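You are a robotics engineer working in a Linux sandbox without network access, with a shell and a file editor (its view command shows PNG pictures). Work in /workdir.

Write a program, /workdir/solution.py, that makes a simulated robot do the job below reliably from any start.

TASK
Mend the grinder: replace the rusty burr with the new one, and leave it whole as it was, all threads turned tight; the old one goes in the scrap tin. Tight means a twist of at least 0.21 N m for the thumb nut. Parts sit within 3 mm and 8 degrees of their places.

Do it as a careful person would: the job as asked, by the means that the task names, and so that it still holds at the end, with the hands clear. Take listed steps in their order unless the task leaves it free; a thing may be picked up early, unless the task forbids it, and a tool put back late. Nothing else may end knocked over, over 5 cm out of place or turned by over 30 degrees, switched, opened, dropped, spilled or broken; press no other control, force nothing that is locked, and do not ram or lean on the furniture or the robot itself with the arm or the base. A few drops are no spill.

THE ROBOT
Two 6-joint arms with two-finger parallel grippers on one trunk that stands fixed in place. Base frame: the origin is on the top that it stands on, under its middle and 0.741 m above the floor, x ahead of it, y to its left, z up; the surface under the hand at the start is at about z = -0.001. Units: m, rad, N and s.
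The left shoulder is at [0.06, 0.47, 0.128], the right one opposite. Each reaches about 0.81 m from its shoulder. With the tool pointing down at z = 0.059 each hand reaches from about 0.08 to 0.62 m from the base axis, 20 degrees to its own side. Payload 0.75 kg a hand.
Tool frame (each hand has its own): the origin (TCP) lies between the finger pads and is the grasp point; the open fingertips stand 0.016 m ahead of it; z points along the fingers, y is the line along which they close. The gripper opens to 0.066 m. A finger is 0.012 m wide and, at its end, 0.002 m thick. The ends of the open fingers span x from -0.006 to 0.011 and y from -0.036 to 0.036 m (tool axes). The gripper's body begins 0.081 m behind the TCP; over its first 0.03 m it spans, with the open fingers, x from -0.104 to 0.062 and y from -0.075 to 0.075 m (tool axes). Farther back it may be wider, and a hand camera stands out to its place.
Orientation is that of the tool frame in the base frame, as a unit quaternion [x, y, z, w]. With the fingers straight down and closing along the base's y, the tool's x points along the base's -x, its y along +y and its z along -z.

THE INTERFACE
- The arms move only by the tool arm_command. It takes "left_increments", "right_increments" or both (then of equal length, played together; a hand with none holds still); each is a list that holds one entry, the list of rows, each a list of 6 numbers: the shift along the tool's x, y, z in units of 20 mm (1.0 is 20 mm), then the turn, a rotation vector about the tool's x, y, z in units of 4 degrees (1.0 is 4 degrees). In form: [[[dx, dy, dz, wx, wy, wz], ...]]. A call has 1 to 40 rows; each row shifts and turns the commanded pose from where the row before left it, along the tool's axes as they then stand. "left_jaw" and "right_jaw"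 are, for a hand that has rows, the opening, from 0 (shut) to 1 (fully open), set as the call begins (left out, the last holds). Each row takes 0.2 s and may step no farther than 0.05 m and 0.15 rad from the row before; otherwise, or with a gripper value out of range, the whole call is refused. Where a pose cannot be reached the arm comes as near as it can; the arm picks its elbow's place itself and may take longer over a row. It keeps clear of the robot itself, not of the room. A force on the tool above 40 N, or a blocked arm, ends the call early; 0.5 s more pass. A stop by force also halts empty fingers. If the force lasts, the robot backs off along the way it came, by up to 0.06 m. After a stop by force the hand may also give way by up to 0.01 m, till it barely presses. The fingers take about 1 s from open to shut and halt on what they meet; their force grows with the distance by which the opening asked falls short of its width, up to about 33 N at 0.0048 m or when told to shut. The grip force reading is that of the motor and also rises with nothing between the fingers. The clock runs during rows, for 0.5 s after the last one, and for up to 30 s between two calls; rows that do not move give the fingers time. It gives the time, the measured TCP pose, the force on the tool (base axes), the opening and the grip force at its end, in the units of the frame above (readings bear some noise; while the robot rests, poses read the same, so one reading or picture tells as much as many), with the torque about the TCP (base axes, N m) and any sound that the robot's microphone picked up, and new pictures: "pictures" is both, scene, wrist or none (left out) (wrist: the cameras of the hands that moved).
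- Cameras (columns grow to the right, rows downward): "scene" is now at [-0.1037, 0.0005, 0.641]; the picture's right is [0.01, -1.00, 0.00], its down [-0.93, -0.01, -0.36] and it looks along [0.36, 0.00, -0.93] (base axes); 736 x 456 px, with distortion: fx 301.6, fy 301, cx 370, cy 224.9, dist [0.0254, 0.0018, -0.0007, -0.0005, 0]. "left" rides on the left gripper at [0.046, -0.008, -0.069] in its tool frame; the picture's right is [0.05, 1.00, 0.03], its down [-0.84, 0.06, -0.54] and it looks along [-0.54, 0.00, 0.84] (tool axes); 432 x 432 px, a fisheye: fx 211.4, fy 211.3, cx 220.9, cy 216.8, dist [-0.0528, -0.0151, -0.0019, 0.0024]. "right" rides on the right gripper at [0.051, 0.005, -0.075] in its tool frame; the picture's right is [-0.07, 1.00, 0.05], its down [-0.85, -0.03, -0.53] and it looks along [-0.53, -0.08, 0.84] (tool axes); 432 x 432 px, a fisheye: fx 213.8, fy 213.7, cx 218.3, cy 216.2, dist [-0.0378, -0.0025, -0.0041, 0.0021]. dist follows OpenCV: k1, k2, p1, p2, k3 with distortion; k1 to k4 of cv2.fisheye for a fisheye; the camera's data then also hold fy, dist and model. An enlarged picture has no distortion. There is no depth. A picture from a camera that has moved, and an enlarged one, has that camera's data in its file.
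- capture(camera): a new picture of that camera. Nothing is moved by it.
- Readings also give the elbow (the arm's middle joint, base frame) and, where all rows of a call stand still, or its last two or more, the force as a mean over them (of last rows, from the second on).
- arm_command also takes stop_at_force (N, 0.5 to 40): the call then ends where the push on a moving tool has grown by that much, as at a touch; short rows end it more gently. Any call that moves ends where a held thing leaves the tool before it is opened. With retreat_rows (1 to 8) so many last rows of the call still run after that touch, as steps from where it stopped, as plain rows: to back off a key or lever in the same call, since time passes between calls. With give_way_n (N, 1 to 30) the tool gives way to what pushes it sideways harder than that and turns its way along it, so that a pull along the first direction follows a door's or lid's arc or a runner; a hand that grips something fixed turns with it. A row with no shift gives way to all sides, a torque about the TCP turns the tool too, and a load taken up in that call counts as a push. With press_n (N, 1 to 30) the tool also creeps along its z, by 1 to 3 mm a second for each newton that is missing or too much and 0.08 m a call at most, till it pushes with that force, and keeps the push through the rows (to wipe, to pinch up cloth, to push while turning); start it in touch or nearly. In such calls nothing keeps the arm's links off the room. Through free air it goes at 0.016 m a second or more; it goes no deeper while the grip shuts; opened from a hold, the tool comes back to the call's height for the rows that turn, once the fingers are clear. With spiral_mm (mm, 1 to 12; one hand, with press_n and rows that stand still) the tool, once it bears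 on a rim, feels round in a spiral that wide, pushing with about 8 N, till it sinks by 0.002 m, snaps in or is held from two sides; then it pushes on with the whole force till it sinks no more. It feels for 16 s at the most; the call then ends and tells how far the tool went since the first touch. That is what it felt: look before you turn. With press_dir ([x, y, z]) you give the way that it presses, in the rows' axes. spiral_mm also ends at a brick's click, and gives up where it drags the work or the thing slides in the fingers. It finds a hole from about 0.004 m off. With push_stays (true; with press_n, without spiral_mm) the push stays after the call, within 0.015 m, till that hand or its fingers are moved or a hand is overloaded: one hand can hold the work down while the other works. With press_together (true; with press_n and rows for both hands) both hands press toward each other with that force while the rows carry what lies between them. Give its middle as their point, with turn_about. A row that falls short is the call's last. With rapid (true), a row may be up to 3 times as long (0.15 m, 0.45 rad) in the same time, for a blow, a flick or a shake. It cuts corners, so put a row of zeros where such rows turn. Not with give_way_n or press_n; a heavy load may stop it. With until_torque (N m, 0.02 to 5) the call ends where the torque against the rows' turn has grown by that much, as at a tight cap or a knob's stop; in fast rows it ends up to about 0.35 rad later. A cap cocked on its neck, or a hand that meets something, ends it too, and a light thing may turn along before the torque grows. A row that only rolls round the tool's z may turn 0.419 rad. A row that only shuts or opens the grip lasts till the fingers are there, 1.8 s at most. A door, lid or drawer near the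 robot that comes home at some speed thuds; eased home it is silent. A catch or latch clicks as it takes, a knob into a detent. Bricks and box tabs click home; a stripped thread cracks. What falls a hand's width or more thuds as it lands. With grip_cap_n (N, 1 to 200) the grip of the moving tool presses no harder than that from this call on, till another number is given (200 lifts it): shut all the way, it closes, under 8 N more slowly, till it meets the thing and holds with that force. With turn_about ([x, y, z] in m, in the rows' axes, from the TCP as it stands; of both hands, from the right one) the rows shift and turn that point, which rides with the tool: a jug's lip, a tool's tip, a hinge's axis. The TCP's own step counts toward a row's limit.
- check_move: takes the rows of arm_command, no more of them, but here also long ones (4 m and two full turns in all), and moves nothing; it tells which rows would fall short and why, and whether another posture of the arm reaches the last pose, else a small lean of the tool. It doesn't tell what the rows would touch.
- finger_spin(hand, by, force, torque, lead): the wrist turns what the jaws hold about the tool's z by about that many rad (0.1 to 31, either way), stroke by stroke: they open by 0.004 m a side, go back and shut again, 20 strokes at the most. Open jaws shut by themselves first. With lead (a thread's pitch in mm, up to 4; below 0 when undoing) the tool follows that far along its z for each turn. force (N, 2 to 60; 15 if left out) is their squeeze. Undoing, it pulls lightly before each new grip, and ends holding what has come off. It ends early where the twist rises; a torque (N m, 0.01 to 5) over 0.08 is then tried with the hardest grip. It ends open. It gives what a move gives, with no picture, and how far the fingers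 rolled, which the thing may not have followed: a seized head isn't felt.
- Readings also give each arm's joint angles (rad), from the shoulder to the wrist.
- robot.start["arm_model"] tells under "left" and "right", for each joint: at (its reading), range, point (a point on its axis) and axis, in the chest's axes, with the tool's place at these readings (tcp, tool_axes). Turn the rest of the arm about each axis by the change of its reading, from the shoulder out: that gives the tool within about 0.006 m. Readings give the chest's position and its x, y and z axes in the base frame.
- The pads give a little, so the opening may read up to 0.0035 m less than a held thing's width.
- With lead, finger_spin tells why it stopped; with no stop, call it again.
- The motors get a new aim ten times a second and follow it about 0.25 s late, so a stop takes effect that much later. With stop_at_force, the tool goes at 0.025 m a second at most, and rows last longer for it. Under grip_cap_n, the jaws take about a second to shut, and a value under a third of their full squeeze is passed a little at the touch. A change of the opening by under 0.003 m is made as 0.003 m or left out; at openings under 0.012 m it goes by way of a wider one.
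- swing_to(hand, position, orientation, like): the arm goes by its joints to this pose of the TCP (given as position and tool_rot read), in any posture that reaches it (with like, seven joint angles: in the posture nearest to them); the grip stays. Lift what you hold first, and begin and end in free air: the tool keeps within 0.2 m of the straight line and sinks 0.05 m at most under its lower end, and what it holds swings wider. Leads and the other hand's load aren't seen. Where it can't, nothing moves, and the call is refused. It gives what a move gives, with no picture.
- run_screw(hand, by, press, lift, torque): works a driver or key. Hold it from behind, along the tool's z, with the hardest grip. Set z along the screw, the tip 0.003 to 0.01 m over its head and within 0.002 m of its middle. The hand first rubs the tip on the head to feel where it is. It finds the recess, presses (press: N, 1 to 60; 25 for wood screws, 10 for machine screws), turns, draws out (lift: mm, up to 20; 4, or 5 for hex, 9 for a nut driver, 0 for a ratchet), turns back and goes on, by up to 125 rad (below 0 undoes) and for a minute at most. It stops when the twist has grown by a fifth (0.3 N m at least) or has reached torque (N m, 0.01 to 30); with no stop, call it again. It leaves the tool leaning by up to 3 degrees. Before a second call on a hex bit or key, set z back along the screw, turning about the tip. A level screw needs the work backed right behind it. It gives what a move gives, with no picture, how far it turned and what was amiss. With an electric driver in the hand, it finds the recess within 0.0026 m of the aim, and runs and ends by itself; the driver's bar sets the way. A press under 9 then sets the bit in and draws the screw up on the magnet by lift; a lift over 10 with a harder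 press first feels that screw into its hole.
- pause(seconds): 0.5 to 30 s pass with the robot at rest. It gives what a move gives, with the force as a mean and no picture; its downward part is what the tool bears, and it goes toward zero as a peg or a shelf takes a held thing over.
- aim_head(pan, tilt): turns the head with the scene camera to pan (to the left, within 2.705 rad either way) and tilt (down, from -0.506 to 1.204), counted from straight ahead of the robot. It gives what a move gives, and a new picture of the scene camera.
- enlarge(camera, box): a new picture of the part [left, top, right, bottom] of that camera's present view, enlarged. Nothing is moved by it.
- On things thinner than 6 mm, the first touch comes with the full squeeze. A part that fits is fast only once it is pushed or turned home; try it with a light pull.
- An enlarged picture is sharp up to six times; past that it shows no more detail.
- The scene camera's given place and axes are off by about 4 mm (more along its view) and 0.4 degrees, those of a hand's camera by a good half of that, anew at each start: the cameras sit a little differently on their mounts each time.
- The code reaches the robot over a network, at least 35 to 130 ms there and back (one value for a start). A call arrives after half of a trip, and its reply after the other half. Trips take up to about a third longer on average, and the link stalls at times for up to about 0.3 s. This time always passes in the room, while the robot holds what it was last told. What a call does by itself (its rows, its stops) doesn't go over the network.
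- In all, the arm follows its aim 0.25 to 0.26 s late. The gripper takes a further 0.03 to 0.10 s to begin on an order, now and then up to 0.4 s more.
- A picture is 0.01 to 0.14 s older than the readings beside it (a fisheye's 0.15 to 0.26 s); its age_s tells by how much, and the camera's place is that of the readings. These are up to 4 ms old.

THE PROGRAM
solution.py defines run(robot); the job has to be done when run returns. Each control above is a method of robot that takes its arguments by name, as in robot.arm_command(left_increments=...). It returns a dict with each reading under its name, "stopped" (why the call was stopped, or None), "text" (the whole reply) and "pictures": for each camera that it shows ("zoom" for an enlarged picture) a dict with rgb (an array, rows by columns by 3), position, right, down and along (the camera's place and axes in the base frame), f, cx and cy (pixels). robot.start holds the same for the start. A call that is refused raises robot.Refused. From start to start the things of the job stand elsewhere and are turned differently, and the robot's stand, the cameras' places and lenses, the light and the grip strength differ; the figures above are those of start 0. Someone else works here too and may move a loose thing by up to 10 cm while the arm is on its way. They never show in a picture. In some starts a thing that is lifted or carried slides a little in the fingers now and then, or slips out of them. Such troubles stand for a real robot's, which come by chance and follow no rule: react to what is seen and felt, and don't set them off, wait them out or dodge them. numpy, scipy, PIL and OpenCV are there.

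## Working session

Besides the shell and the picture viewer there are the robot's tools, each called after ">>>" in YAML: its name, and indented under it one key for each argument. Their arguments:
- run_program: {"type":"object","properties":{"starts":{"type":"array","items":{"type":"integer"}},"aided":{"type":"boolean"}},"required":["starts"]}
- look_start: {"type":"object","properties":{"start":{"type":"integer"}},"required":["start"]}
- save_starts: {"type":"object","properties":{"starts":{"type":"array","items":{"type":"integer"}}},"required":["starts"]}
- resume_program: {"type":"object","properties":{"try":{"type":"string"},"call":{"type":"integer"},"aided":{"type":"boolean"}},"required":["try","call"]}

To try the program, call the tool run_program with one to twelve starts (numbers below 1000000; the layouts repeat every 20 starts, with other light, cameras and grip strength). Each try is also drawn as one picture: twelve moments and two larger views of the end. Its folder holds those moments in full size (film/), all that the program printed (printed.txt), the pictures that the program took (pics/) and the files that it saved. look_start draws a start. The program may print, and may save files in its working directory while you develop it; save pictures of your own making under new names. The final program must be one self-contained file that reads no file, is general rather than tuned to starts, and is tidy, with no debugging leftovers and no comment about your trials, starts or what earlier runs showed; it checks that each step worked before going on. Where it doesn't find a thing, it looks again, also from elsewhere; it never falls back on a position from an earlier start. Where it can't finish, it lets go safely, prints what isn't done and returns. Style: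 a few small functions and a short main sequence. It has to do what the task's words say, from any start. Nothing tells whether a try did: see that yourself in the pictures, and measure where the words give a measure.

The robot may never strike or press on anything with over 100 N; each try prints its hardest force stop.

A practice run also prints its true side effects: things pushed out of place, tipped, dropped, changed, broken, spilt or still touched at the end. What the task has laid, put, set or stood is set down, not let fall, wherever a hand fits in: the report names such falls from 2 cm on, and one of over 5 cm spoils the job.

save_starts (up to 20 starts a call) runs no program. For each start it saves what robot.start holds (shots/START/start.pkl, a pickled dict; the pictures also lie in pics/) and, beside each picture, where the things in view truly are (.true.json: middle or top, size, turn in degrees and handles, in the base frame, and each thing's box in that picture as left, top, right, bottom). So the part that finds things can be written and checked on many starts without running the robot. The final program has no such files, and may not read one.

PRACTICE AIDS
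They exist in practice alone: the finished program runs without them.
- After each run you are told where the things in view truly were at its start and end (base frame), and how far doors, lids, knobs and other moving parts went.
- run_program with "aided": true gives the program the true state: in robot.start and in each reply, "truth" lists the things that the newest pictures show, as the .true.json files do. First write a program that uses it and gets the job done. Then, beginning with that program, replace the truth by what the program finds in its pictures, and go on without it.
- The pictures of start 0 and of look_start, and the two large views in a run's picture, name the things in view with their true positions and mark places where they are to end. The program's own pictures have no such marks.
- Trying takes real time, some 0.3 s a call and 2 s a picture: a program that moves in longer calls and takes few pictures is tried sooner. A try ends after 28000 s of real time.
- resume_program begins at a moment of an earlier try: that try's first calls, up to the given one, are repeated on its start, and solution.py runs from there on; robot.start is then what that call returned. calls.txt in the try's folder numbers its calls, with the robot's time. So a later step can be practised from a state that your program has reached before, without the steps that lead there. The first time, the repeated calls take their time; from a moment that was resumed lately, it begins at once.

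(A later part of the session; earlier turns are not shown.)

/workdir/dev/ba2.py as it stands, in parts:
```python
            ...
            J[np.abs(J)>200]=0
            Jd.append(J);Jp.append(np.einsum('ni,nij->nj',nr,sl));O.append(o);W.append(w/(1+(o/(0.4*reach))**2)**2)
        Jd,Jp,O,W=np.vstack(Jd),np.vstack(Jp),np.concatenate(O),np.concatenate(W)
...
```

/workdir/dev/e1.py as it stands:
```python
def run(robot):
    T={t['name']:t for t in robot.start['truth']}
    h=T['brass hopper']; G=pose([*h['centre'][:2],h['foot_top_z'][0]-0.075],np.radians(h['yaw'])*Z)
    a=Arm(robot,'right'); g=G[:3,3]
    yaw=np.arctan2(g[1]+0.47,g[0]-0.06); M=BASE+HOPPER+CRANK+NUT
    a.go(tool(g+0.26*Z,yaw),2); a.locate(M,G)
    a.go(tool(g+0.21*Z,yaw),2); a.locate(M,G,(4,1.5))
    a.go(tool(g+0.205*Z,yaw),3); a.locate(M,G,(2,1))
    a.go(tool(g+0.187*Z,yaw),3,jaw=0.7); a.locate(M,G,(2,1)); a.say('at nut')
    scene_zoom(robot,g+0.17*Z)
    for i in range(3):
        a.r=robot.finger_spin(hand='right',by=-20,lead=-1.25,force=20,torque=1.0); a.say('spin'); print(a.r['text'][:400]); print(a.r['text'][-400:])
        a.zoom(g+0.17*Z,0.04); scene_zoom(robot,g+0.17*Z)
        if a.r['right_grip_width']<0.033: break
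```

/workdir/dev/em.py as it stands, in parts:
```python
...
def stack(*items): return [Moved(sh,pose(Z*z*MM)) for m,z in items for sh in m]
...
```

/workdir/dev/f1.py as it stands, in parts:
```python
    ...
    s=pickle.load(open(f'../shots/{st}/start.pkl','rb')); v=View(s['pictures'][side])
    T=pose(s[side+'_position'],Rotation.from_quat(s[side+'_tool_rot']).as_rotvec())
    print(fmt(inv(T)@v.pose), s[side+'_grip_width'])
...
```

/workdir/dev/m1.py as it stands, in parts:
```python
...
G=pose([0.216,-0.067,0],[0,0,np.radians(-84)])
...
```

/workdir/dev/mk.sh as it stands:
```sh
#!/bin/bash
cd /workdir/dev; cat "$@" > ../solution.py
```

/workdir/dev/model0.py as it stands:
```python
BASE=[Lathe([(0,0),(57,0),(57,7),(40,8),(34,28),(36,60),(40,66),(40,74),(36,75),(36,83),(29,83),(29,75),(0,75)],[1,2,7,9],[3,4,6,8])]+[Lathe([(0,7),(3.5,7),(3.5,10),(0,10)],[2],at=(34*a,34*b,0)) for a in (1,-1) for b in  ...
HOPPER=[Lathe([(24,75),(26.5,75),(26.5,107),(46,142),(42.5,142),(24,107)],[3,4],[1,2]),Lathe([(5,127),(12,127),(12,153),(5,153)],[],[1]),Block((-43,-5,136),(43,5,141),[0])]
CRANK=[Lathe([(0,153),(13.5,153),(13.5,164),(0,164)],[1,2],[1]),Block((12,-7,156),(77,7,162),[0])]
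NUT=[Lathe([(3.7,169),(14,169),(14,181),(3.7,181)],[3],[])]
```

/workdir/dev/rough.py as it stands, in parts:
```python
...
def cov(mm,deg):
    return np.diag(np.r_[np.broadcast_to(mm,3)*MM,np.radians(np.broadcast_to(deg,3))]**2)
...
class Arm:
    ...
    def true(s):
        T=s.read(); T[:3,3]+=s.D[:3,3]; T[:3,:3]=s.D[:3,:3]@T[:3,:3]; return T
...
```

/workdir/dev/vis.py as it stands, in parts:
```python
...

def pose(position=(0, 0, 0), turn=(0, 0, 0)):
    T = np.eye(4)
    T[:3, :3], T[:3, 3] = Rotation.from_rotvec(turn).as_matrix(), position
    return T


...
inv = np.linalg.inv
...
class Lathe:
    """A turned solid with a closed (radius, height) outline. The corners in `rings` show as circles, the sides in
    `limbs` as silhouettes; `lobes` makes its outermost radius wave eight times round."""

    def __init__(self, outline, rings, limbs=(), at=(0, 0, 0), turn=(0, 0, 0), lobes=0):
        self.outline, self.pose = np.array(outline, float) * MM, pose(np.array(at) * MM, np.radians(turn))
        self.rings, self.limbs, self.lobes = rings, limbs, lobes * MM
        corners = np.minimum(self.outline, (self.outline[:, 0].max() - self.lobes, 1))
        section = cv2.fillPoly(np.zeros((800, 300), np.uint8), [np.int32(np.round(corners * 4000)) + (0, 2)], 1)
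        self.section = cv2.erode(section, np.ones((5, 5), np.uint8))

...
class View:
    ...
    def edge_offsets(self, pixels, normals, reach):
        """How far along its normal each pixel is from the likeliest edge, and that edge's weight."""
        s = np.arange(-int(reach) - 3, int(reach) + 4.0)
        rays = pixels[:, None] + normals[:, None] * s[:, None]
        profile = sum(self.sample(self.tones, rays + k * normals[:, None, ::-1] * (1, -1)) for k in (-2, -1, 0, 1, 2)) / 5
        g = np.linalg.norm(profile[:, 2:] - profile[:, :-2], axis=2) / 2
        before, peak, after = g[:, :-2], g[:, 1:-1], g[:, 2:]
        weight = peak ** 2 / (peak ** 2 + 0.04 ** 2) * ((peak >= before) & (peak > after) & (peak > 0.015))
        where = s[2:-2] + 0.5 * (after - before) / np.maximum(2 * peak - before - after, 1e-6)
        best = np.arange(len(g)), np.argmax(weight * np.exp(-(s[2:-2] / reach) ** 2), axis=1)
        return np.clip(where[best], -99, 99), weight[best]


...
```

View /workdir/pics/a.png

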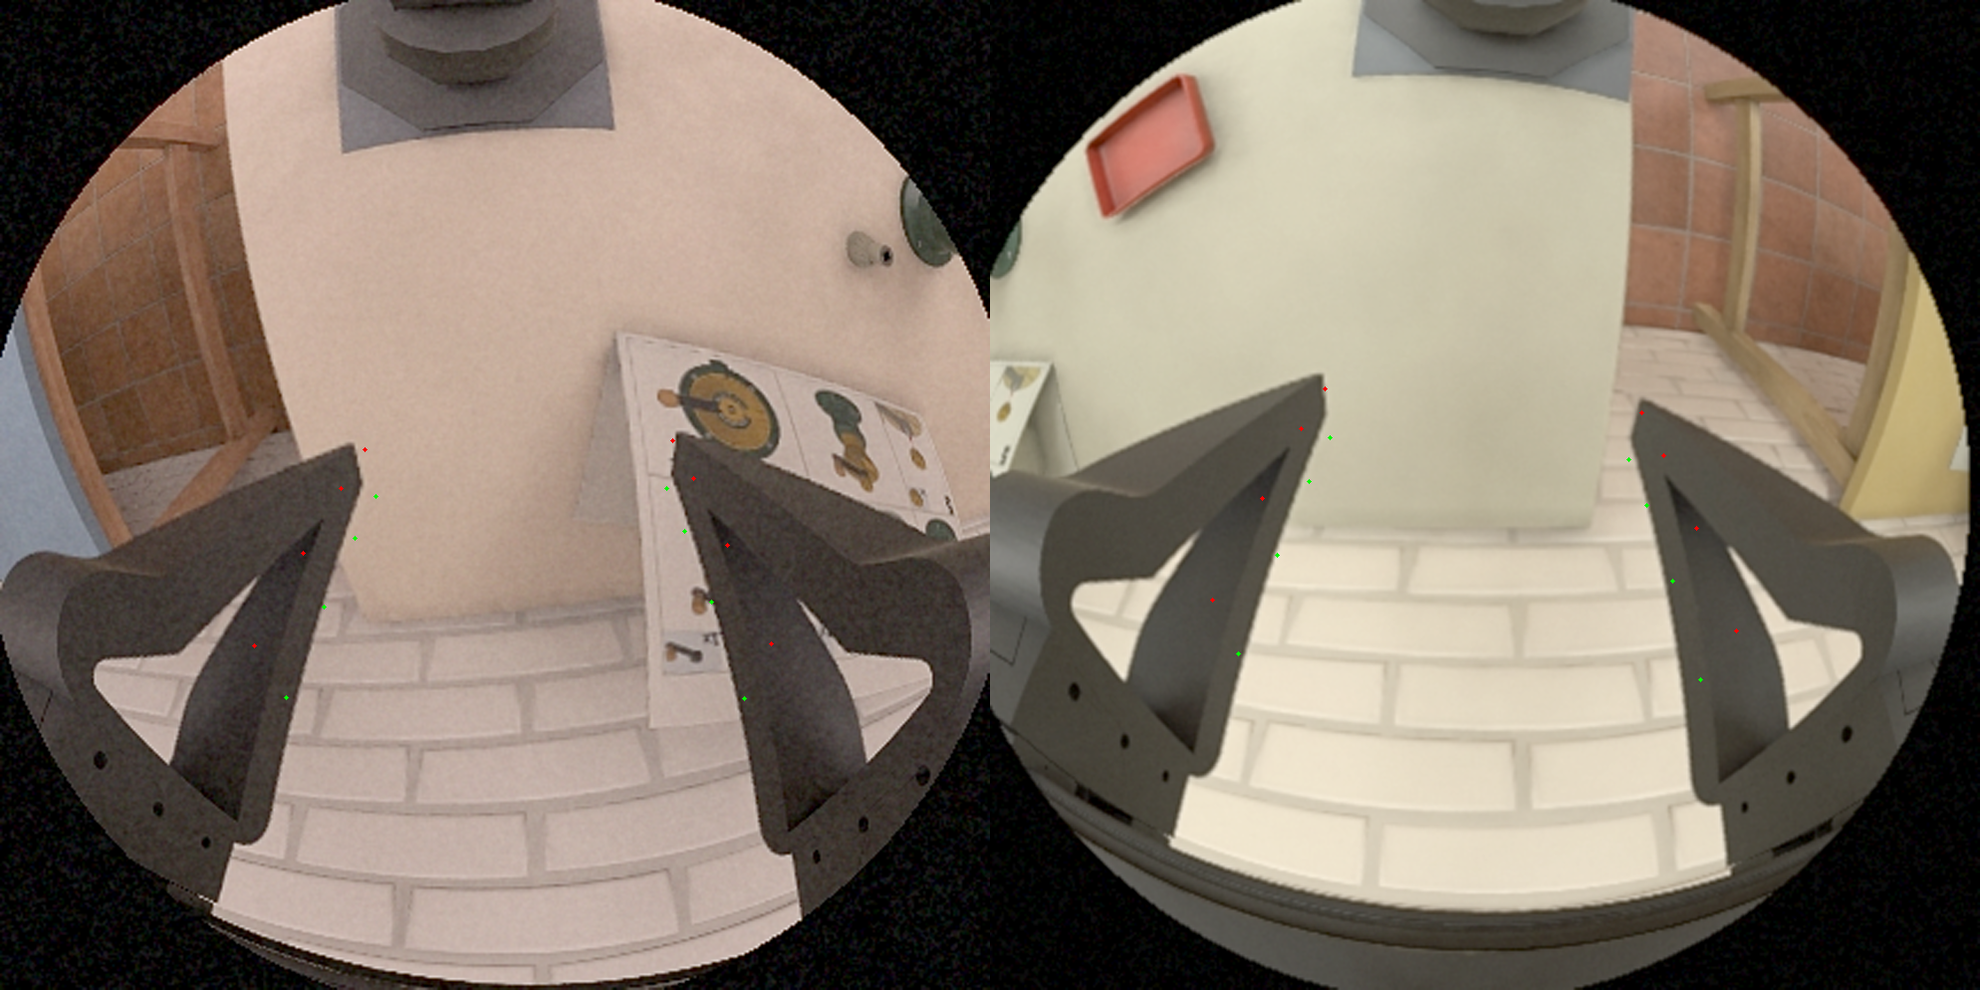

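View /workdir/pics/b.png

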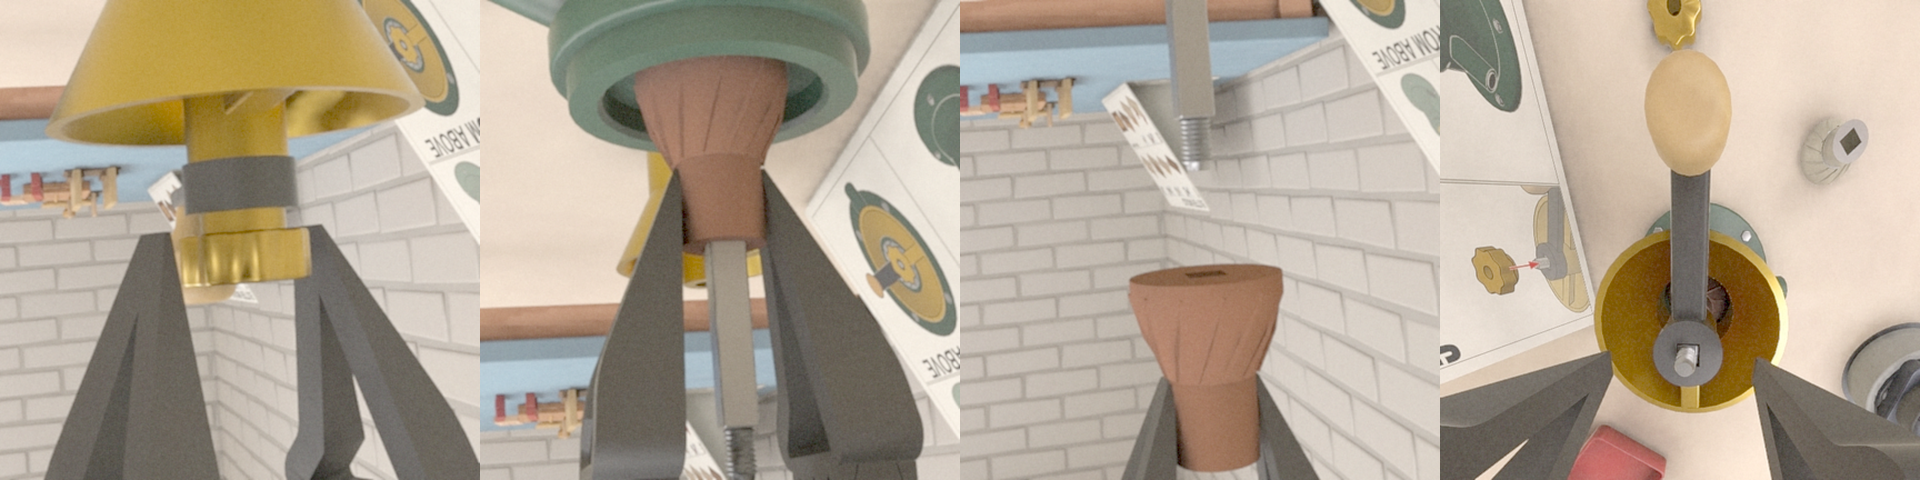

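```bash
cd /workdir/dev && mkdir -p old && mv ba2.py e1.py e2.py m1.py model0.py old/ && cp vis.py parts.py dv.py old/ && cat > p1.py <<'E'
"""Mends the grinder: takes off nut, crank and hopper, swaps the rusty burr for the new one and builds it up again.

Every thing is found by fitting the edges of its shape to pictures. Poses are 4 x 4 matrices in the table's frame:
the robot's base frame, as the scene camera tells it.
"""
import cv2
import numpy as np
from numpy.linalg import inv, norm
from scipy.linalg import block_diag
from scipy.spatial import ConvexHull
from scipy.spatial.transform import Rotation

MM, DEG = 0.001, np.pi / 180
X, Y, Z = np.eye(3)


class Trouble(Exception):
    """A step did not work."""


# ---------------------------------------------------------------- poses

def pose(position=(0, 0, 0), turn=(0, 0, 0)):
    T = np.eye(4)
    T[:3, :3], T[:3, 3] = Rotation.from_rotvec(turn).as_matrix(), position
    return T


def step(v):
    return pose(v[:3], v[3:])


def unstep(T):
    return np.r_[T[:3, 3], Rotation.from_matrix(T[:3, :3]).as_rotvec()]


def apply(T, points):
    return np.asarray(points) @ T[:3, :3].T + T[:3, 3]


def unit(v):
    return v / (norm(v, axis=-1, keepdims=True) + 1e-12)


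def spread(mm, degrees):
    """The covariance of a step with these deviations along and about its axes."""
    return np.diag(np.r_[np.broadcast_to(mm, 3) * MM, np.broadcast_to(degrees, 3) * DEG] ** 2)


def adjoint(T):
    """Turns a small step of the frame T into the same step in the frame that T is given in."""
    R = T[:3, :3]
    return np.block([[R, np.cross(T[:3, 3], R.T).T], [0 * R, R]])


# ---------------------------------------------------------------- shapes (given in mm)

class Lathe:
    """A turned solid with a closed (radius, height) outline. The corners in `rings` show as circles, the sides in
    `limbs` as silhouettes; `lobes` makes its outermost radius wave eight times round."""

    def __init__(self, outline, rings, limbs=(), at=(0, 0, 0), turn=(0, 0, 0), lobes=0):
        self.outline, self.pose = np.array(outline) * MM, pose(np.array(at) * MM, np.radians(turn))
        self.rings, self.limbs, self.lobes = rings, limbs, lobes * MM
        corners = np.minimum(self.outline, (self.outline[:, 0].max() - self.lobes, 1))
        section = cv2.fillPoly(np.zeros((800, 300), np.uint8), [np.int32(np.round(corners * 4000)) + (0, 2)], 1)
        self.section = cv2.erode(section, np.ones((5, 5), np.uint8))

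    def holds(self, points):
        p = apply(inv(self.pose), points) * 4000
        row, column = np.clip(p[..., 2] + 2.5, 0, 799), np.minimum(np.hypot(p[..., 0], p[..., 1]) + 0.5, 299)
        return self.section[row.astype(int), column.astype(int)] > 0

    def edges(self, eye):
        for r, z in self.outline[list(self.rings)]:
            a = np.linspace(0, 2 * np.pi, 64 if self.lobes else int(24 + r / MM * 1.6), endpoint=False) + [[0], [1e-3]]
            r = r + self.lobes * np.cos(8 * a) * (r == self.outline[:, 0].max())
            points, ahead = apply(self.pose, np.stack([r * np.cos(a), r * np.sin(a), 0 * a + z], -1))
            yield points, unit(ahead - points)
        x, y, h = apply(inv(self.pose), eye)
        for i in self.limbs:
            (r0, z0), (r1, z1) = self.outline[i:i + 2]
            cosine = (r0 + (r1 - r0) * (h - z0) / (z1 - z0)) / np.hypot(x, y)
            for a in np.arctan2(y, x) + np.array([1, -1]) * np.arccos(cosine) if abs(cosine) < 0.95 else ():
                out = np.array([np.cos(a), np.sin(a), 0])
                yield line(*apply(self.pose, [r0 * out + z0 * Z, r1 * out + z1 * Z]))


class Hull:
    """The convex solid round some corners; `paths` lists the runs of corners whose sides show."""

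    def __init__(self, corners, paths=(), solid=True):
        self.corners, self.paths = np.array(corners) * MM, paths
        self.faces = np.unique(ConvexHull(self.corners).equations.round(6), axis=0) if solid else np.array([[0, 0, 0, 1]])

    def holds(self, points):
        return np.all(points @ self.faces[:, :3].T + self.faces[:, 3] < -0.3 * MM, axis=-1)

    def edges(self, eye):
        return (line(*self.corners[[a, b]]) for path in self.paths for a, b in zip(path, path[1:]))


def box(low, high, paths=(), solid=True):
    """Corners 0 to 3 run round its top, the first two along x; 4 to 7 lie under them."""
    (x0, y0, z0), (x1, y1, z1) = low, high
    return Hull([(x, y, z) for z in (z1, z0) for x, y in ((x0, y0), (x1, y0), (x1, y1), (x0, y1))], paths, solid)


def square(half, height):
    return box((-half, -half, height), (half, half, height), [(0, 1, 2, 3, 0)], solid=False)


def line(a, b):
    n = int(5 + norm(b - a) / (4 * MM))
    return a + np.outer((np.arange(n) + 0.5) / n, b - a), np.tile(unit(b - a), (n, 1))


# ---------------------------------------------------------------- fitting shapes to pictures

class View:
    """A picture; `pose` is that of its camera (right, down, along), `blinds` the (shape, pose) pairs that hide things."""

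    def __init__(self, picture, camera=None, blinds=()):
        self.rgb, self.blinds = np.ascontiguousarray(picture['rgb'][..., :3]), list(blinds)
        self.size = np.array(self.rgb.shape[1::-1])
        self.f = np.array([picture['f'], picture.get('fy', picture['f'])])
        self.centre = np.array([picture['cx'], picture['cy']])
        self.dist, self.fisheye = np.array(picture.get('dist', np.zeros(5)), float), picture.get('model') == 'fisheye'
        axes = Rotation.from_matrix(np.array([picture[k] for k in ('right', 'down', 'along')]).T)
        self.pose = pose(picture['position'], axes.as_rotvec()) if camera is None else camera
        self.tones = cv2.GaussianBlur(self.rgb.astype(np.float32) + 25, (0, 0), 0.8)
        self.maps = {}

    def project(self, points):
        p, k = apply(inv(self.pose), points), self.dist
        if self.fisheye:
            r = np.hypot(p[..., 0], p[..., 1])[..., None] + 1e-12
            t = np.arctan2(r, p[..., 2:])
            return self.centre + self.f * p[..., :2] / r * t * np.polyval([*k[3::-1], 1], t * t)
        q = p[..., :2] / np.maximum(p[..., 2:], 1e-3)
        rr = np.minimum(np.sum(q * q, -1, keepdims=True), 3)
        q = q * (1 + k[0] * rr + k[1] * rr * rr + 2 * (q @ k[3:1:-1])[..., None]) + rr * k[3:1:-1]
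        return self.centre + self.f * q

    def shows(self, pixels, margin=3):
        inside = np.all((pixels > margin) & (pixels < self.size - 1 - margin), axis=-1)
        return inside & (norm(pixels - self.centre, axis=-1) < self.size[0] / 2 - margin) if self.fisheye else inside

    def sample(self, image, pixels):
        pixels = pixels.astype(np.float32)
        return cv2.remap(image, pixels[..., 0], pixels[..., 1], cv2.INTER_LINEAR, borderMode=cv2.BORDER_REPLICATE)

    def outline(self, shape, T, others=()):
        """The points and tangents of a shape's edges that are in sight, in its own frame."""
        eye = self.pose[:3, 3]
        edges = [edge for solid in shape for edge in solid.edges(apply(inv(T), eye))]
        points, tangents = (np.vstack(column) for column in zip(*edges))
        placed = apply(T, points)
        seen = self.shows(self.project(placed))
        depths = np.minimum(np.cumsum(np.linspace(0.001, 0.004, 80)), norm(eye - placed, axis=1)[:, None])
        rays = placed[:, None] + unit(eye - placed)[:, None] * depths[..., None]
        for blind, B in [(shape, T), *others, *self.blinds]:
            for solid in blind:
                seen[seen] = ~solid.holds(apply(inv(B), rays[seen])).any(1)
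        return points[seen], tangents[seen]

    def edge_terms(self, points, tangents, T):
        """Their pixels, normals and the pixels' change with a small step of the pose."""
        pixels = self.project(apply(T, points))
        normals = unit(self.project(apply(T, points + 1e-5 * tangents)) - pixels)[:, ::-1] * (1, -1)
        slopes = np.stack([self.project(apply(T @ step(d), points)) - pixels for d in np.eye(6) * 1e-5], -1) / 1e-5
        return pixels, normals, slopes

    def edge_support(self, pixels, normals, slack):
        """How sure it is that an edge with that normal runs within `slack` pixels of each pixel."""
        if slack not in self.maps:
            gx, gy = (cv2.Sobel(self.tones, cv2.CV_32F, *d) / 8 / self.tones for d in ((1, 0), (0, 1)))
            xx, yy, xy = ((a * b).sum(2) for a, b in ((gx, gx), (gy, gy), (gx, gy)))
            contrast, angle = np.hypot(xx - yy, 2 * xy), np.arctan2(2 * xy, xx - yy)
            maps = (contrast / (contrast + 0.003) * np.maximum(np.cos(angle - k * np.pi / 4), 0) ** 2 for k in range(8))
            disc = cv2.getStructuringElement(cv2.MORPH_ELLIPSE, (2 * (slack // 2) + 1,) * 2)
            self.maps[slack] = np.array([cv2.GaussianBlur(cv2.dilate(np.float32(m), disc), (0, 0), slack / 2) for m in maps])
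        u, v = np.moveaxis(np.clip(pixels + 0.5, 0, self.size - 1).astype(int), -1, 0)
        return self.maps[slack][np.round(np.arctan2(normals[:, 1], normals[:, 0]) / np.pi * 8).astype(int) % 8, v, u]

    def edge_offsets(self, pixels, normals, reach):
        """How far along its normal each pixel is from the likeliest edge, and that edge's weight."""
        s = np.arange(-reach - 3, reach + 4.0)
        rays = pixels[:, None] + normals[:, None] * s[:, None]
        profile = sum(self.sample(self.tones, rays + k * normals[:, None, ::-1] * (1, -1)) for k in range(-2, 3)) / 5
        slope = (profile[:, 2:] - profile[:, :-2]) / 2
        g, contrast = norm(slope, axis=2), norm(slope / profile[:, 1:-1], axis=2)[:, 1:-1]
        before, peak, after = g[:, :-2], g[:, 1:-1], g[:, 2:]
        weight = contrast ** 2 / (contrast ** 2 + 0.04 ** 2) * ((peak >= before) & (peak > after) & (contrast > 0.015))
        where = s[2:-2] + 0.5 * (after - before) / np.maximum(2 * peak - before - after, 1e-6)
        best = np.arange(len(g)), np.argmax(weight * np.exp(-(s[2:-2] / reach) ** 2), axis=1)
        return np.clip(where[best], -99, 99), weight[best]


def outlines(view, shapes, poses):
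    bodies = list(zip(shapes, poses))
    return [view.outline(*body, bodies[:i] + bodies[i + 1:]) for i, body in enumerate(bodies)]


def joint_terms(view, edges, poses):
    pixels, normals, slopes = zip(*(view.edge_terms(*edge, T) for edge, T in zip(edges, poses)))
    slopes = block_diag(*(s.reshape(-1, 6) for s in slopes)).reshape(-1, 2, 6 * len(poses))
    return np.vstack(pixels), np.vstack(normals), slopes


def stepped(poses, steps):
    return [T @ step(d) for T, d in zip(poses, steps.reshape(-1, 6))]


def search(view, shapes, poses, prior):
    """The poses, within the covariance `prior` of those given, whose edges lie best on those of the picture."""
    rng = np.random.default_rng(0)
    pixels, normals, slopes = joint_terms(view, outlines(view, shapes, poses), poses)
    mean, cloud = np.zeros(len(prior)), prior
    for _ in range(6 if len(pixels) else 0):
        steps = rng.multivariate_normal(mean, cloud, 1200)
        moves = np.float32(steps @ slopes.reshape(-1, len(prior)).T).reshape(len(steps), -1, 2)
        support = view.edge_support(pixels + moves, normals, int(np.clip(moves.std(0).mean() / 3 + 0.5, 2, 10)))
        elite = steps[np.argsort(0.002 * np.sum(steps @ inv(prior) * steps, 1) - support.mean(1))[:40]]
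        mean, cloud = elite[:10].mean(0), 1.3 * np.cov(elite.T) + 0.02 * cloud
    return stepped(poses, mean)


def fit(view, shapes, guesses, prior):
    """Fits shapes to a picture together; gives their poses and, for each, the share of its edges that were found."""
    poses, firmness = search(view, shapes, guesses, prior), inv(prior)
    for reaches in ((6, 4, 3), (3, 2, 2)):
        edges = outlines(view, shapes, poses)
        counts = np.array([len(points) for points, _ in edges])
        if not counts.any():
            return guesses, np.zeros(len(shapes))
        for reach in reaches:
            pixels, normals, slopes = joint_terms(view, edges, poses)
            offset, weight = view.edge_offsets(pixels, normals, reach)
            J, d = np.einsum('ni,nij->nj', normals, slopes), np.zeros(len(prior))
            back = np.concatenate([unstep(inv(T) @ guess) for T, guess in zip(poses, guesses)])
            for _ in range(4):
                w = weight / (1 + ((offset - J @ d) / (0.4 * reach)) ** 2) ** 2 / 4
                d = np.linalg.solve(J.T * w @ J + firmness, J.T @ (w * offset) + firmness @ back)
            poses = stepped(poses, d)
    found = (np.abs(offset - J @ d) < 1.5) * np.minimum(2 * weight, 1)
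    return poses, np.bincount(np.repeat(np.arange(len(shapes)), counts), found, len(shapes)) / np.maximum(counts, 30)
E
cat > p2.py <<'E'


# ---------------------------------------------------------------- the grinder's parts, each standing on z = 0

BASE = [Lathe([(0, 0), (57.6, 0), (57.6, 7.3), (42, 8), (34.1, 29), (35.6, 60), (39.7, 66), (39.7, 74.3), (35.85, 75),
               (35.85, 83), (28.8, 83), (28.8, 75), (0, 75)], (1, 2, 7, 9, 10), (3, 4, 6, 8)),
        *(Lathe([(0, 7), (3.6, 7), (3.6, 12.2), (0, 12.2)], (2,), at=(x, y, 0)) for x in (35.4, -35.4) for y in (35.4, -35.4)),
        Lathe([(0, 0), (10.5, 0), (10.5, 35), (0, 35)], (2,), (1,), at=(0, -30, 52.5), turn=(112, 0, 0)),
        box((-4.25, -4.25, 75), (4.25, 4.25, 164), [(0, 1, 2, 3, 0), (0, 4), (1, 5), (2, 6), (3, 7)]),
        Lathe([(0, 164), (3.8, 164), (3.8, 175.3), (3.05, 176.8), (0, 176.8)], (3,), (1,))]
HOPPER = [Lathe([(22.3, 0), (26.7, 0), (26.7, 32), (45.85, 67.9), (42.3, 67.9), (22.3, 32)], (1, 3, 4, 5), (1, 2)),
          Lathe([(6.9, 54), (12.5, 54), (12.5, 78), (6.9, 78)], (2, 3), (1,)),
          *(box((x, -4.9, 62), (x + 30, 4.9, 67.3), [(0, 1), (2, 3)]) for x in (12, -42))]
CRANK = [Lathe([(5, 0), (14, 0), (14, 12), (5, 12)], (1, 2), (1,)), square(4.8, 12),
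         box((13, -7.1, 1.2), (77, 7.1, 5.7), [(0, 1), (2, 3), (4, 5), (6, 7)]),
         Lathe([(0, 6), (6.5, 6), (6.5, 16), (10.8, 20.5), (10.8, 33), (8, 36), (0, 36)], (3, 4), (3,), at=(69.9, 0, 0))]
NUT = [Lathe([(4.25, 0), (9.8, 0), (9.8, 5.5), (14.68, 5.5), (14.68, 17), (4.25, 17)], (1, 3, 4, 5), (1,), lobes=1.07)]
BURR = [Lathe([(5, 0), (18.9, 0), (18.9, 4.5), (11, 25.6), (10.5, 25.6), (10.5, 44), (5, 44)], (1, 4, 5), (1, 2, 4)),
        square(4.84, 44)]
E
cat > dv.py <<'E'
import json, sys, glob, pickle, time
sys.path.insert(0,'/workdir'); sys.path.insert(0,'/workdir/dev')
for _f in ('p1','p2','p3','p4'):
    try: exec(open(f'/workdir/dev/{_f}.py').read())
    except FileNotFoundError: pass
from PIL import Image
from mont import mont
np.set_printoptions(precision=4, suppress=True, linewidth=160)
def load(path):
    path=path.replace('.png','')
    d=json.load(open(path+'.json')); d['rgb']=np.array(Image.open(path+'.png').convert('RGB')); return d
def pic(run,n,start='*'):
    return load(glob.glob(f'/workdir/runs/{run:03d}_start{start}/pics/{n:03d}_*.png')[0])
def draw(view, shapes, poses, k=2, gamma=0.7):
    im=cv2.resize(np.uint8(255*(view.rgb/255.)**gamma),None,fx=k,fy=k,interpolation=cv2.INTER_CUBIC)
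    px,nr,_=joint_terms(view,outlines(view,shapes,poses),poses)
    if len(px):
        off,w=view.edge_offsets(px,nr,2)
        for p,o,ww in zip(px,off,w):
            q=(p+0.5)*k-0.5
            cv2.circle(im,(int(round(q[0]*16)),int(round(q[1]*16))),20,(0,255,255) if abs(o)<1.5 and ww>0.2 else (255,0,255),-1,cv2.LINE_AA,4)
    return im
def fmt(T):
    v=unstep(T); return f'{np.round(v[:3]*1000,1)}mm{np.round(np.degrees(v[3:]),1)}'
def start(n): return pickle.load(open(f'/workdir/shots/{n}/start.pkl','rb'))
def truth(n):
    T={}
    for c in ('right','left','scene'):
        for t in json.load(open(f'/workdir/shots/{n}/pics/000_{c}.true.json'))['things']:
            if 'centre' in t: T[t['name']]=t
    return T
def reading(r,side): return pose(r[side+'_position'],Rotation.from_quat(r[side+'_tool_rot']).as_rotvec())
E
cat > e5.py <<'E'
import json
np.set_printoptions(precision=4, suppress=True, linewidth=150)
def tool(p,yaw,tilt=0):
    return pose(p,yaw*Z)@pose(turn=(np.pi-tilt)*Y)
class Arm:
    def __init__(s,robot,side):
        s.robot,s.side=robot,side; s.r=robot.start; s.pic=robot.start['pictures'][side]; s.mount=inv(s.read())@View(s.pic).pose
    def read(s): return pose(s.r[s.side+'_position'],Rotation.from_quat(s.r[s.side+'_tool_rot']).as_rotvec())
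    def rows(s,rows,jaw=None,**kw):
        kw[s.side+'_increments']=[[list(map(float,r)) for r in rows]]
        if jaw is not None: kw[s.side+'_jaw']=jaw
        s.r=s.robot.arm_command(**kw); return s.r
    def go(s,goal,n=1,size=0.02,**kw):
        for i in range(n):
            d=unstep(inv(s.read())@goal)
            k=int(min(40,max(1,np.ceil(max(np.linalg.norm(d[:3])/size,np.linalg.norm(d[3:])/0.12)))))
            P=[step(d*j/k) for j in range(k+1)]
            s.rows([unstep(inv(a)@b)/np.r_[[0.02]*3,[np.radians(4)]*3] for a,b in zip(P,P[1:])],**kw)
    def zoom(s,p,radius,tag):
        v=View(s.pic); v.pose=s.read()@s.mount
        c=v.project(np.array(p)); h=max(36,v.f[0]*radius/np.linalg.norm(v.pose[:3,3]-p))
        b=np.clip(np.r_[c-h,c+h],0,432).astype(int)
        z=s.robot.enlarge(camera=s.side,box=b.tolist())['pictures']['zoom']
        LOG.append(dict(tag=tag,side=s.side,pic=z,r={k:v for k,v in s.r.items() if k not in ('pictures','truth')},mount=s.mount))
LOG=[]
def run(robot):
    import pickle
    T={t['name']:t for t in robot.start['truth']}
    h=T['brass hopper']; G=pose([*h['centre'][:2],h['foot_top_z'][0]-0.075],np.radians(h['yaw'])*Z); g=G[:3,3]
    R,L=Arm(robot,'right'),Arm(robot,'left')
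    for a,y in ((L,0.36),(R,-0.36)):
        a.go(tool([0.2,y,0.33],0)); a.go(tool([0.22,y*0.9,0.25],-np.sign(y)*0.8))
        for w in (1,0.6,0.25):
            a.rows([[0]*6]*4,jaw=w); a.zoom(apply(a.read(),(0,0,0.005)),0.055,'finger')
        a.rows([[0]*6],jaw=1)
    print(R.r['text'])
    yaw=np.arctan2(g[1]+0.47,g[0]-0.06); rng=np.random.default_rng(0)
    P=tool(g+0.235*Z,yaw,0.25); R.go(P,2)
    for i in range(6):
        goal=pose(rng.uniform(-1,1,3)*(0.012 if i%2 else 0.002))@P; P=goal
        errs=[]
        for j in range(10):
            R.go(goal); errs.append(np.r_[(R.read()-goal)[:3,3]*1000,np.degrees(norm(unstep(inv(goal)@R.read())[3:]))].round(1))
        LOG.append(dict(tag='servo',errs=np.array(errs)))
        R.rows([[0]*6]); R.zoom(g+0.14*Z,0.07,'grinder')
    pickle.dump((G,LOG),open('log.pkl','wb'))
E
./mk.sh p1.py p2.py e5.py
```

```text
(no output)
```

>>> run_program:
  starts: [1,5,7,10,12,15]
  aided: true

```text
start 1: the program ran to its end; ended at 80 s after 92 calls; force stops 0; side effects: none; picture: runs/010_start1/film.png
truly, at the start (base frame, m): new burr middle [0.084, -0.23, 0.022], turned 156.0 degrees; brass hopper middle [0.172, -0.098, 0.114], turned -90.0 degrees; grinder handle middle [0.172, -0.132, 0.17], turned -90.0 degrees; thumb nut middle [0.172, -0.098, 0.174], turned 143.0 degrees; rusty burr middle [0.172, -0.098, 0.097], turned -90.0 degrees; scrap tin top [0.118, 0.096, 0.004], turned -91.0 degrees; leaflet middle [0.401, -0.227, 0.133], turned -95.0 degrees
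truly, at the end (base frame, m): new burr middle [0.084, -0.23, 0.022], turned 156.0 degrees; brass hopper middle [0.172, -0.098, 0.114], turned -90.0 degrees; grinder handle middle [0.172, -0.132, 0.17], turned -90.0 degrees; thumb nut middle [0.172, -0.098, 0.174], turned 143.0 degrees; rusty burr middle [0.172, -0.098, 0.097], turned -90.0 degrees; scrap tin top [0.118, 0.096, 0.004], turned -91.0 degrees; scrap tin middle [0.118, 0.096, 0.014], turned -91.0 degrees; leaflet middle [0.401, -0.227, 0.133], turned -95.0 degrees
t: 21.0
left_position: [0.2201, 0.324, 0.2518]
left_tool_rot: [0.388, 0.922, 0.001, 0.004]
left_ft_force: [0.1, -0.9, 1.0]
left_mean force: [0.29, -1.12, 1.36]
left_ft_torque: [-0.01, -0.14, 0.02]
left_grip_width: 0.066
left_grip_force: 0.0
left_joint angles: [0.744, -0.471, 0.0, 1.944, -0.003, 1.663, -0.054]
left_elbow: [-0.0008, 0.5261, 0.4222]
right_position: [0.2179, -0.3252, 0.2503]
right_tool_rot: [-0.388, 0.922, 0.003, 0.003]
right_ft_force: [1.5, 0.9, 2.2]
right_mean force: [0.83, 0.9, 2.71]
right_ft_torque: [-0.08, -0.07, -0.05]
right_grip_width: 0.066
right_grip_force: 0.2
right_joint angles: [0.74, -0.48, 0.0, 1.957, 0.003, 1.658, -0.058]
right_elbow: [-0.003, -0.5281, 0.4219]
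right joints allow a turn about the tool's z of: [2.967, -2.967]
chest position: [0.0001, -0.0001, 0.128]
chest axes: [[1.0, 0.0, 0.0], [0.0, 1.0, 0.0], [0.0, 0.0, 1.0]]
head pan, tilt: [0.171, 1.19]

start 5: the program ran to its end; ended at 74 s after 92 calls; force stops 0; side effects: none; picture: runs/010_start5/film.png
truly, at the start (base frame, m): new burr middle [0.24, -0.139, 0.018], turned -174.0 degrees; brass hopper middle [0.18, -0.082, 0.11], turned -89.0 degrees; grinder handle middle [0.18, -0.116, 0.167], turned -89.0 degrees; thumb nut middle [0.18, -0.082, 0.169], turned -89.0 degrees; rusty burr middle [0.18, -0.082, 0.093], turned -89.0 degrees; scrap tin top [0.079, 0.203, 0.0], turned -53.0 degrees; leaflet middle [0.479, -0.264, 0.128], turned -90.0 degrees
truly, at the end (base frame, m): new burr middle [0.24, -0.139, 0.018], turned -174.0 degrees; brass hopper middle [0.18, -0.082, 0.11], turned -89.0 degrees; grinder handle middle [0.18, -0.116, 0.167], turned -89.0 degrees; thumb nut middle [0.18, -0.082, 0.169], turned -89.0 degrees; rusty burr middle [0.18, -0.082, 0.093], turned -89.0 degrees; scrap tin top [0.079, 0.203, 0.0], turned -53.0 degrees; scrap tin middle [0.079, 0.203, 0.01], turned -53.0 degrees; leaflet middle [0.479, -0.264, 0.128], turned -90.0 degrees
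t: 20.7
left_position: [0.218, 0.3254, 0.2508]
left_tool_rot: [0.388, 0.921, 0.003, -0.001]
left_ft_force: [2.1, -1.0, 4.4]
left_mean force: [2.04, -1.26, 4.25]
left_ft_torque: [0.01, 0.2, -0.02]
left_grip_width: 0.0659
left_grip_force: 0.0
left_joint angles: [0.747, -0.473, 0.0, 1.948, -0.005, 1.67, -0.052]
left_elbow: [-0.0011, 0.5269, 0.422]
right_position: [0.2167, -0.3249, 0.251]
right_tool_rot: [-0.387, 0.922, 0.002, 0.001]
right_ft_force: [-0.3, 0.7, 1.1]
right_mean force: [0.24, 0.77, 1.11]
right_ft_torque: [0.06, -0.12, 0.0]
right_grip_width: 0.0655
right_grip_force: 0.0
right_joint angles: [0.745, -0.478, 0.0, 1.953, 0.003, 1.667, -0.051]
right_elbow: [-0.0031, -0.528, 0.4223]
right joints allow a turn about the tool's z of: [2.967, -2.967]
chest position: [-0.0001, 0.0001, 0.128]
chest axes: [[1.0, 0.0, 0.0], [0.0, 1.0, 0.0], [0.0, 0.0, 1.0]]
head pan, tilt: [-0.091, 1.11]

start 7: the program ran to its end; ended at 79 s after 92 calls; force stops 0; side effects: none; picture: runs/010_start7/film.png
truly, at the start (base frame, m): new burr middle [0.223, -0.089, 0.013], turned -138.0 degrees; brass hopper middle [0.331, -0.108, 0.105], turned -86.0 degrees; grinder handle middle [0.333, -0.142, 0.16], turned -86.0 degrees; thumb nut middle [0.331, -0.108, 0.166], turned 179.0 degrees; rusty burr middle [0.331, -0.108, 0.088], turned -86.0 degrees; scrap tin top [0.234, 0.152, -0.005], turned -93.0 degrees; leaflet middle [0.544, -0.388, 0.123], turned -98.0 degrees
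truly, at the end (base frame, m): new burr middle [0.223, -0.089, 0.013], turned -138.0 degrees; brass hopper middle [0.331, -0.108, 0.105], turned -86.0 degrees; grinder handle middle [0.333, -0.142, 0.16], turned -86.0 degrees; thumb nut middle [0.331, -0.108, 0.166], turned 179.0 degrees; rusty burr middle [0.331, -0.108, 0.088], turned -86.0 degrees; scrap tin top [0.234, 0.152, -0.005], turned -93.0 degrees; scrap tin middle [0.234, 0.152, 0.005], turned -93.0 degrees; leaflet middle [0.544, -0.388, 0.123], turned -98.0 degrees
t: 22.2
left_position: [0.2193, 0.3244, 0.2505]
left_tool_rot: [0.391, 0.921, 0.0, 0.005]
left_ft_force: [2.0, -2.3, 3.9]
left_mean force: [1.83, -2.21, 4.05]
left_ft_torque: [0.09, 0.21, -0.02]
left_grip_width: 0.066
left_grip_force: 0.1
left_joint angles: [0.744, -0.476, 0.0, 1.953, -0.003, 1.656, -0.061]
left_elbow: [-0.0019, 0.527, 0.422]
right_position: [0.2177, -0.327, 0.2508]
right_tool_rot: [-0.391, 0.92, 0.0, -0.001]
right_ft_force: [1.6, 1.5, 2.9]
right_mean force: [1.71, 1.7, 3.25]
right_ft_torque: [-0.1, 0.01, 0.0]
right_grip_width: 0.0658
right_grip_force: 0.1
right_joint angles: [0.735, -0.48, 0.0, 1.953, 0.0, 1.669, -0.068]
right_elbow: [-0.0028, -0.527, 0.4222]
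right joints allow a turn about the tool's z of: [2.967, -2.967]
chest position: [-0.0, 0.0001, 0.128]
chest axes: [[1.0, 0.0, 0.0], [0.0, 1.0, 0.0], [0.0, 0.0, 1.0]]
head pan, tilt: [0.171, 1.134]

start 10: the program ran to its end; ended at 81 s after 92 calls; force stops 0; side effects: none; picture: runs/010_start10/film.png
truly, at the start (base frame, m): new burr middle [0.149, -0.279, 0.02], turned 21.0 degrees; brass hopper middle [0.172, -0.039, 0.112], turned -91.0 degrees; grinder handle middle [0.172, -0.074, 0.167], turned -91.0 degrees; thumb nut middle [0.172, -0.039, 0.174], turned -135.0 degrees; rusty burr middle [0.172, -0.039, 0.095], turned -91.0 degrees; scrap tin top [0.148, 0.155, 0.002], turned -90.0 degrees; leaflet middle [0.389, -0.281, 0.131], turned -95.0 degrees
truly, at the end (base frame, m): new burr middle [0.149, -0.279, 0.02], turned 21.0 degrees; brass hopper middle [0.172, -0.039, 0.112], turned -91.0 degrees; grinder handle middle [0.172, -0.074, 0.167], turned -91.0 degrees; thumb nut middle [0.172, -0.039, 0.174], turned -135.0 degrees; rusty burr middle [0.172, -0.039, 0.095], turned -91.0 degrees; scrap tin top [0.148, 0.155, 0.002], turned -90.0 degrees; scrap tin middle [0.148, 0.155, 0.012], turned -90.0 degrees; leaflet middle [0.389, -0.281, 0.131], turned -95.0 degrees
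t: 22.2
left_position: [0.2187, 0.3248, 0.2502]
left_tool_rot: [0.388, 0.922, 0.0, 0.001]
left_ft_force: [2.3, -1.5, 3.1]
left_mean force: [3.11, -2.06, 4.04]
left_ft_torque: [-0.06, 0.08, -0.02]
left_grip_width: 0.066
left_grip_force: 0.1
left_joint angles: [0.744, -0.475, 0.0, 1.953, -0.002, 1.662, -0.054]
left_elbow: [-0.002, 0.527, 0.422]
right_position: [0.2193, -0.3264, 0.2506]
right_tool_rot: [-0.387, 0.922, 0.001, 0.0]
right_ft_force: [2.4, 2.3, 3.7]
right_mean force: [1.98, 1.45, 3.36]
right_ft_torque: [-0.17, 0.16, 0.02]
right_grip_width: 0.066
right_grip_force: 0.1
right_joint angles: [0.733, -0.475, 0.0, 1.951, 0.002, 1.665, -0.063]
right_elbow: [-0.0031, -0.5259, 0.4221]
right joints allow a turn about the tool's z of: [2.967, -2.967]
chest position: [-0.0001, 0.0001, 0.1281]
chest axes: [[1.0, 0.0, 0.0], [0.0, 1.0, 0.0], [0.0, 0.0, 1.0]]
head pan, tilt: [-0.091, 1.201]

start 12: the program ran to its end; ended at 80 s after 92 calls; force stops 0; side effects: none; picture: runs/010_start12/film.png
truly, at the start (base frame, m): new burr middle [0.068, -0.196, 0.012], turned 13.0 degrees; brass hopper middle [0.149, 0.002, 0.104], turned -87.0 degrees; grinder handle middle [0.15, -0.031, 0.161], turned -87.0 degrees; thumb nut middle [0.149, 0.002, 0.164], turned -87.0 degrees; rusty burr middle [0.149, 0.002, 0.087], turned -87.0 degrees; scrap tin top [0.183, 0.158, -0.006], turned -96.0 degrees; scrap tin middle [0.183, 0.158, 0.004], turned -96.0 degrees; leaflet middle [0.434, -0.321, 0.123], turned -98.0 degrees
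truly, at the end (base frame, m): new burr middle [0.068, -0.196, 0.012], turned 13.0 degrees; brass hopper middle [0.149, 0.002, 0.104], turned -87.0 degrees; grinder handle middle [0.15, -0.031, 0.161], turned -87.0 degrees; thumb nut middle [0.149, 0.002, 0.164], turned -87.0 degrees; rusty burr middle [0.149, 0.002, 0.087], turned -87.0 degrees; scrap tin top [0.183, 0.158, -0.006], turned -96.0 degrees; scrap tin middle [0.183, 0.158, 0.004], turned -96.0 degrees
t: 23.6
left_position: [0.2188, 0.3261, 0.251]
left_tool_rot: [0.389, 0.921, 0.0, 0.0]
left_ft_force: [-1.6, 0.8, 1.6]
left_mean force: [-0.28, 0.34, 1.05]
left_ft_torque: [-0.11, -0.19, 0.02]
left_grip_width: 0.066
left_grip_force: 0.1
left_joint angles: [0.737, -0.475, 0.0, 1.951, 0.0, 1.667, -0.065]
left_elbow: [-0.0031, 0.5269, 0.4221]
right_position: [0.2181, -0.3264, 0.2497]
right_tool_rot: [-0.39, 0.921, 0.001, 0.0]
right_ft_force: [1.1, 0.0, 2.8]
right_mean force: [2.08, 1.07, 3.24]
right_ft_torque: [0.07, 0.05, -0.04]
right_grip_width: 0.066
right_grip_force: 0.0
right_joint angles: [0.737, -0.478, 0.0, 1.957, 0.002, 1.665, -0.066]
right_elbow: [-0.003, -0.5272, 0.422]
right joints allow a turn about the tool's z of: [3.142, -2.967]
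chest position: [-0.0001, -0.0003, 0.128]
chest axes: [[1.0, 0.0, 0.0], [0.0, 1.0, 0.0], [0.0, 0.0, 1.0]]
head pan, tilt: [-0.12, 1.201]

start 15: the program ran to its end; ended at 79 s after 92 calls; force stops 0; side effects: none; picture: runs/010_start15/film.png
truly, at the start (base frame, m): new burr middle [0.103, -0.165, 0.018], turned 84.0 degrees; brass hopper middle [0.169, -0.015, 0.11], turned -95.0 degrees; grinder handle middle [0.167, -0.049, 0.165], turned -95.0 degrees; thumb nut middle [0.169, -0.015, 0.171], turned -28.0 degrees; rusty burr middle [0.169, -0.015, 0.093], turned -95.0 degrees; scrap tin top [0.302, 0.177, 0.0], turned -49.0 degrees; leaflet middle [0.388, -0.177, 0.128], turned -101.0 degrees; scrap tin middle [0.302, 0.177, 0.01], turned -49.0 degrees
truly, at the end (base frame, m): new burr middle [0.103, -0.165, 0.018], turned 84.0 degrees; brass hopper middle [0.169, -0.015, 0.11], turned -95.0 degrees; grinder handle middle [0.167, -0.049, 0.165], turned -95.0 degrees; thumb nut middle [0.169, -0.015, 0.171], turned -28.0 degrees; rusty burr middle [0.169, -0.015, 0.093], turned -95.0 degrees; scrap tin top [0.302, 0.177, 0.0], turned -49.0 degrees; scrap tin middle [0.302, 0.177, 0.01], turned -49.0 degrees; leaflet middle [0.388, -0.177, 0.128], turned -101.0 degrees
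t: 23.5
left_position: [0.2193, 0.3269, 0.25]
left_tool_rot: [0.39, 0.921, -0.001, 0.004]
left_ft_force: [1.9, -2.5, 3.4]
left_mean force: [2.26, -1.41, 4.21]
left_ft_torque: [0.08, 0.17, -0.04]
left_grip_width: 0.066
left_grip_force: 0.0
left_joint angles: [0.733, -0.48, 0.0, 1.957, 0.0, 1.66, -0.07]
left_elbow: [-0.004, 0.5269, 0.422]
right_position: [0.2177, -0.3246, 0.2497]
right_tool_rot: [-0.393, 0.92, 0.002, -0.001]
right_ft_force: [1.4, 1.8, 1.7]
right_mean force: [0.3, 0.94, 1.33]
right_ft_torque: [-0.06, -0.11, -0.05]
right_grip_width: 0.0655
right_grip_force: 0.1
right_joint angles: [0.742, -0.475, 0.0, 1.953, 0.003, 1.665, -0.065]
right_elbow: [-0.0019, -0.527, 0.422]
right joints allow a turn about the tool's z of: [2.967, -2.967]
chest position: [-0.0, 0.0, 0.1279]
chest axes: [[1.0, 0.0, 0.0], [0.0, 1.0, 0.0], [0.0, 0.0, 1.0]]
head pan, tilt: [-0.264, 1.105]
```

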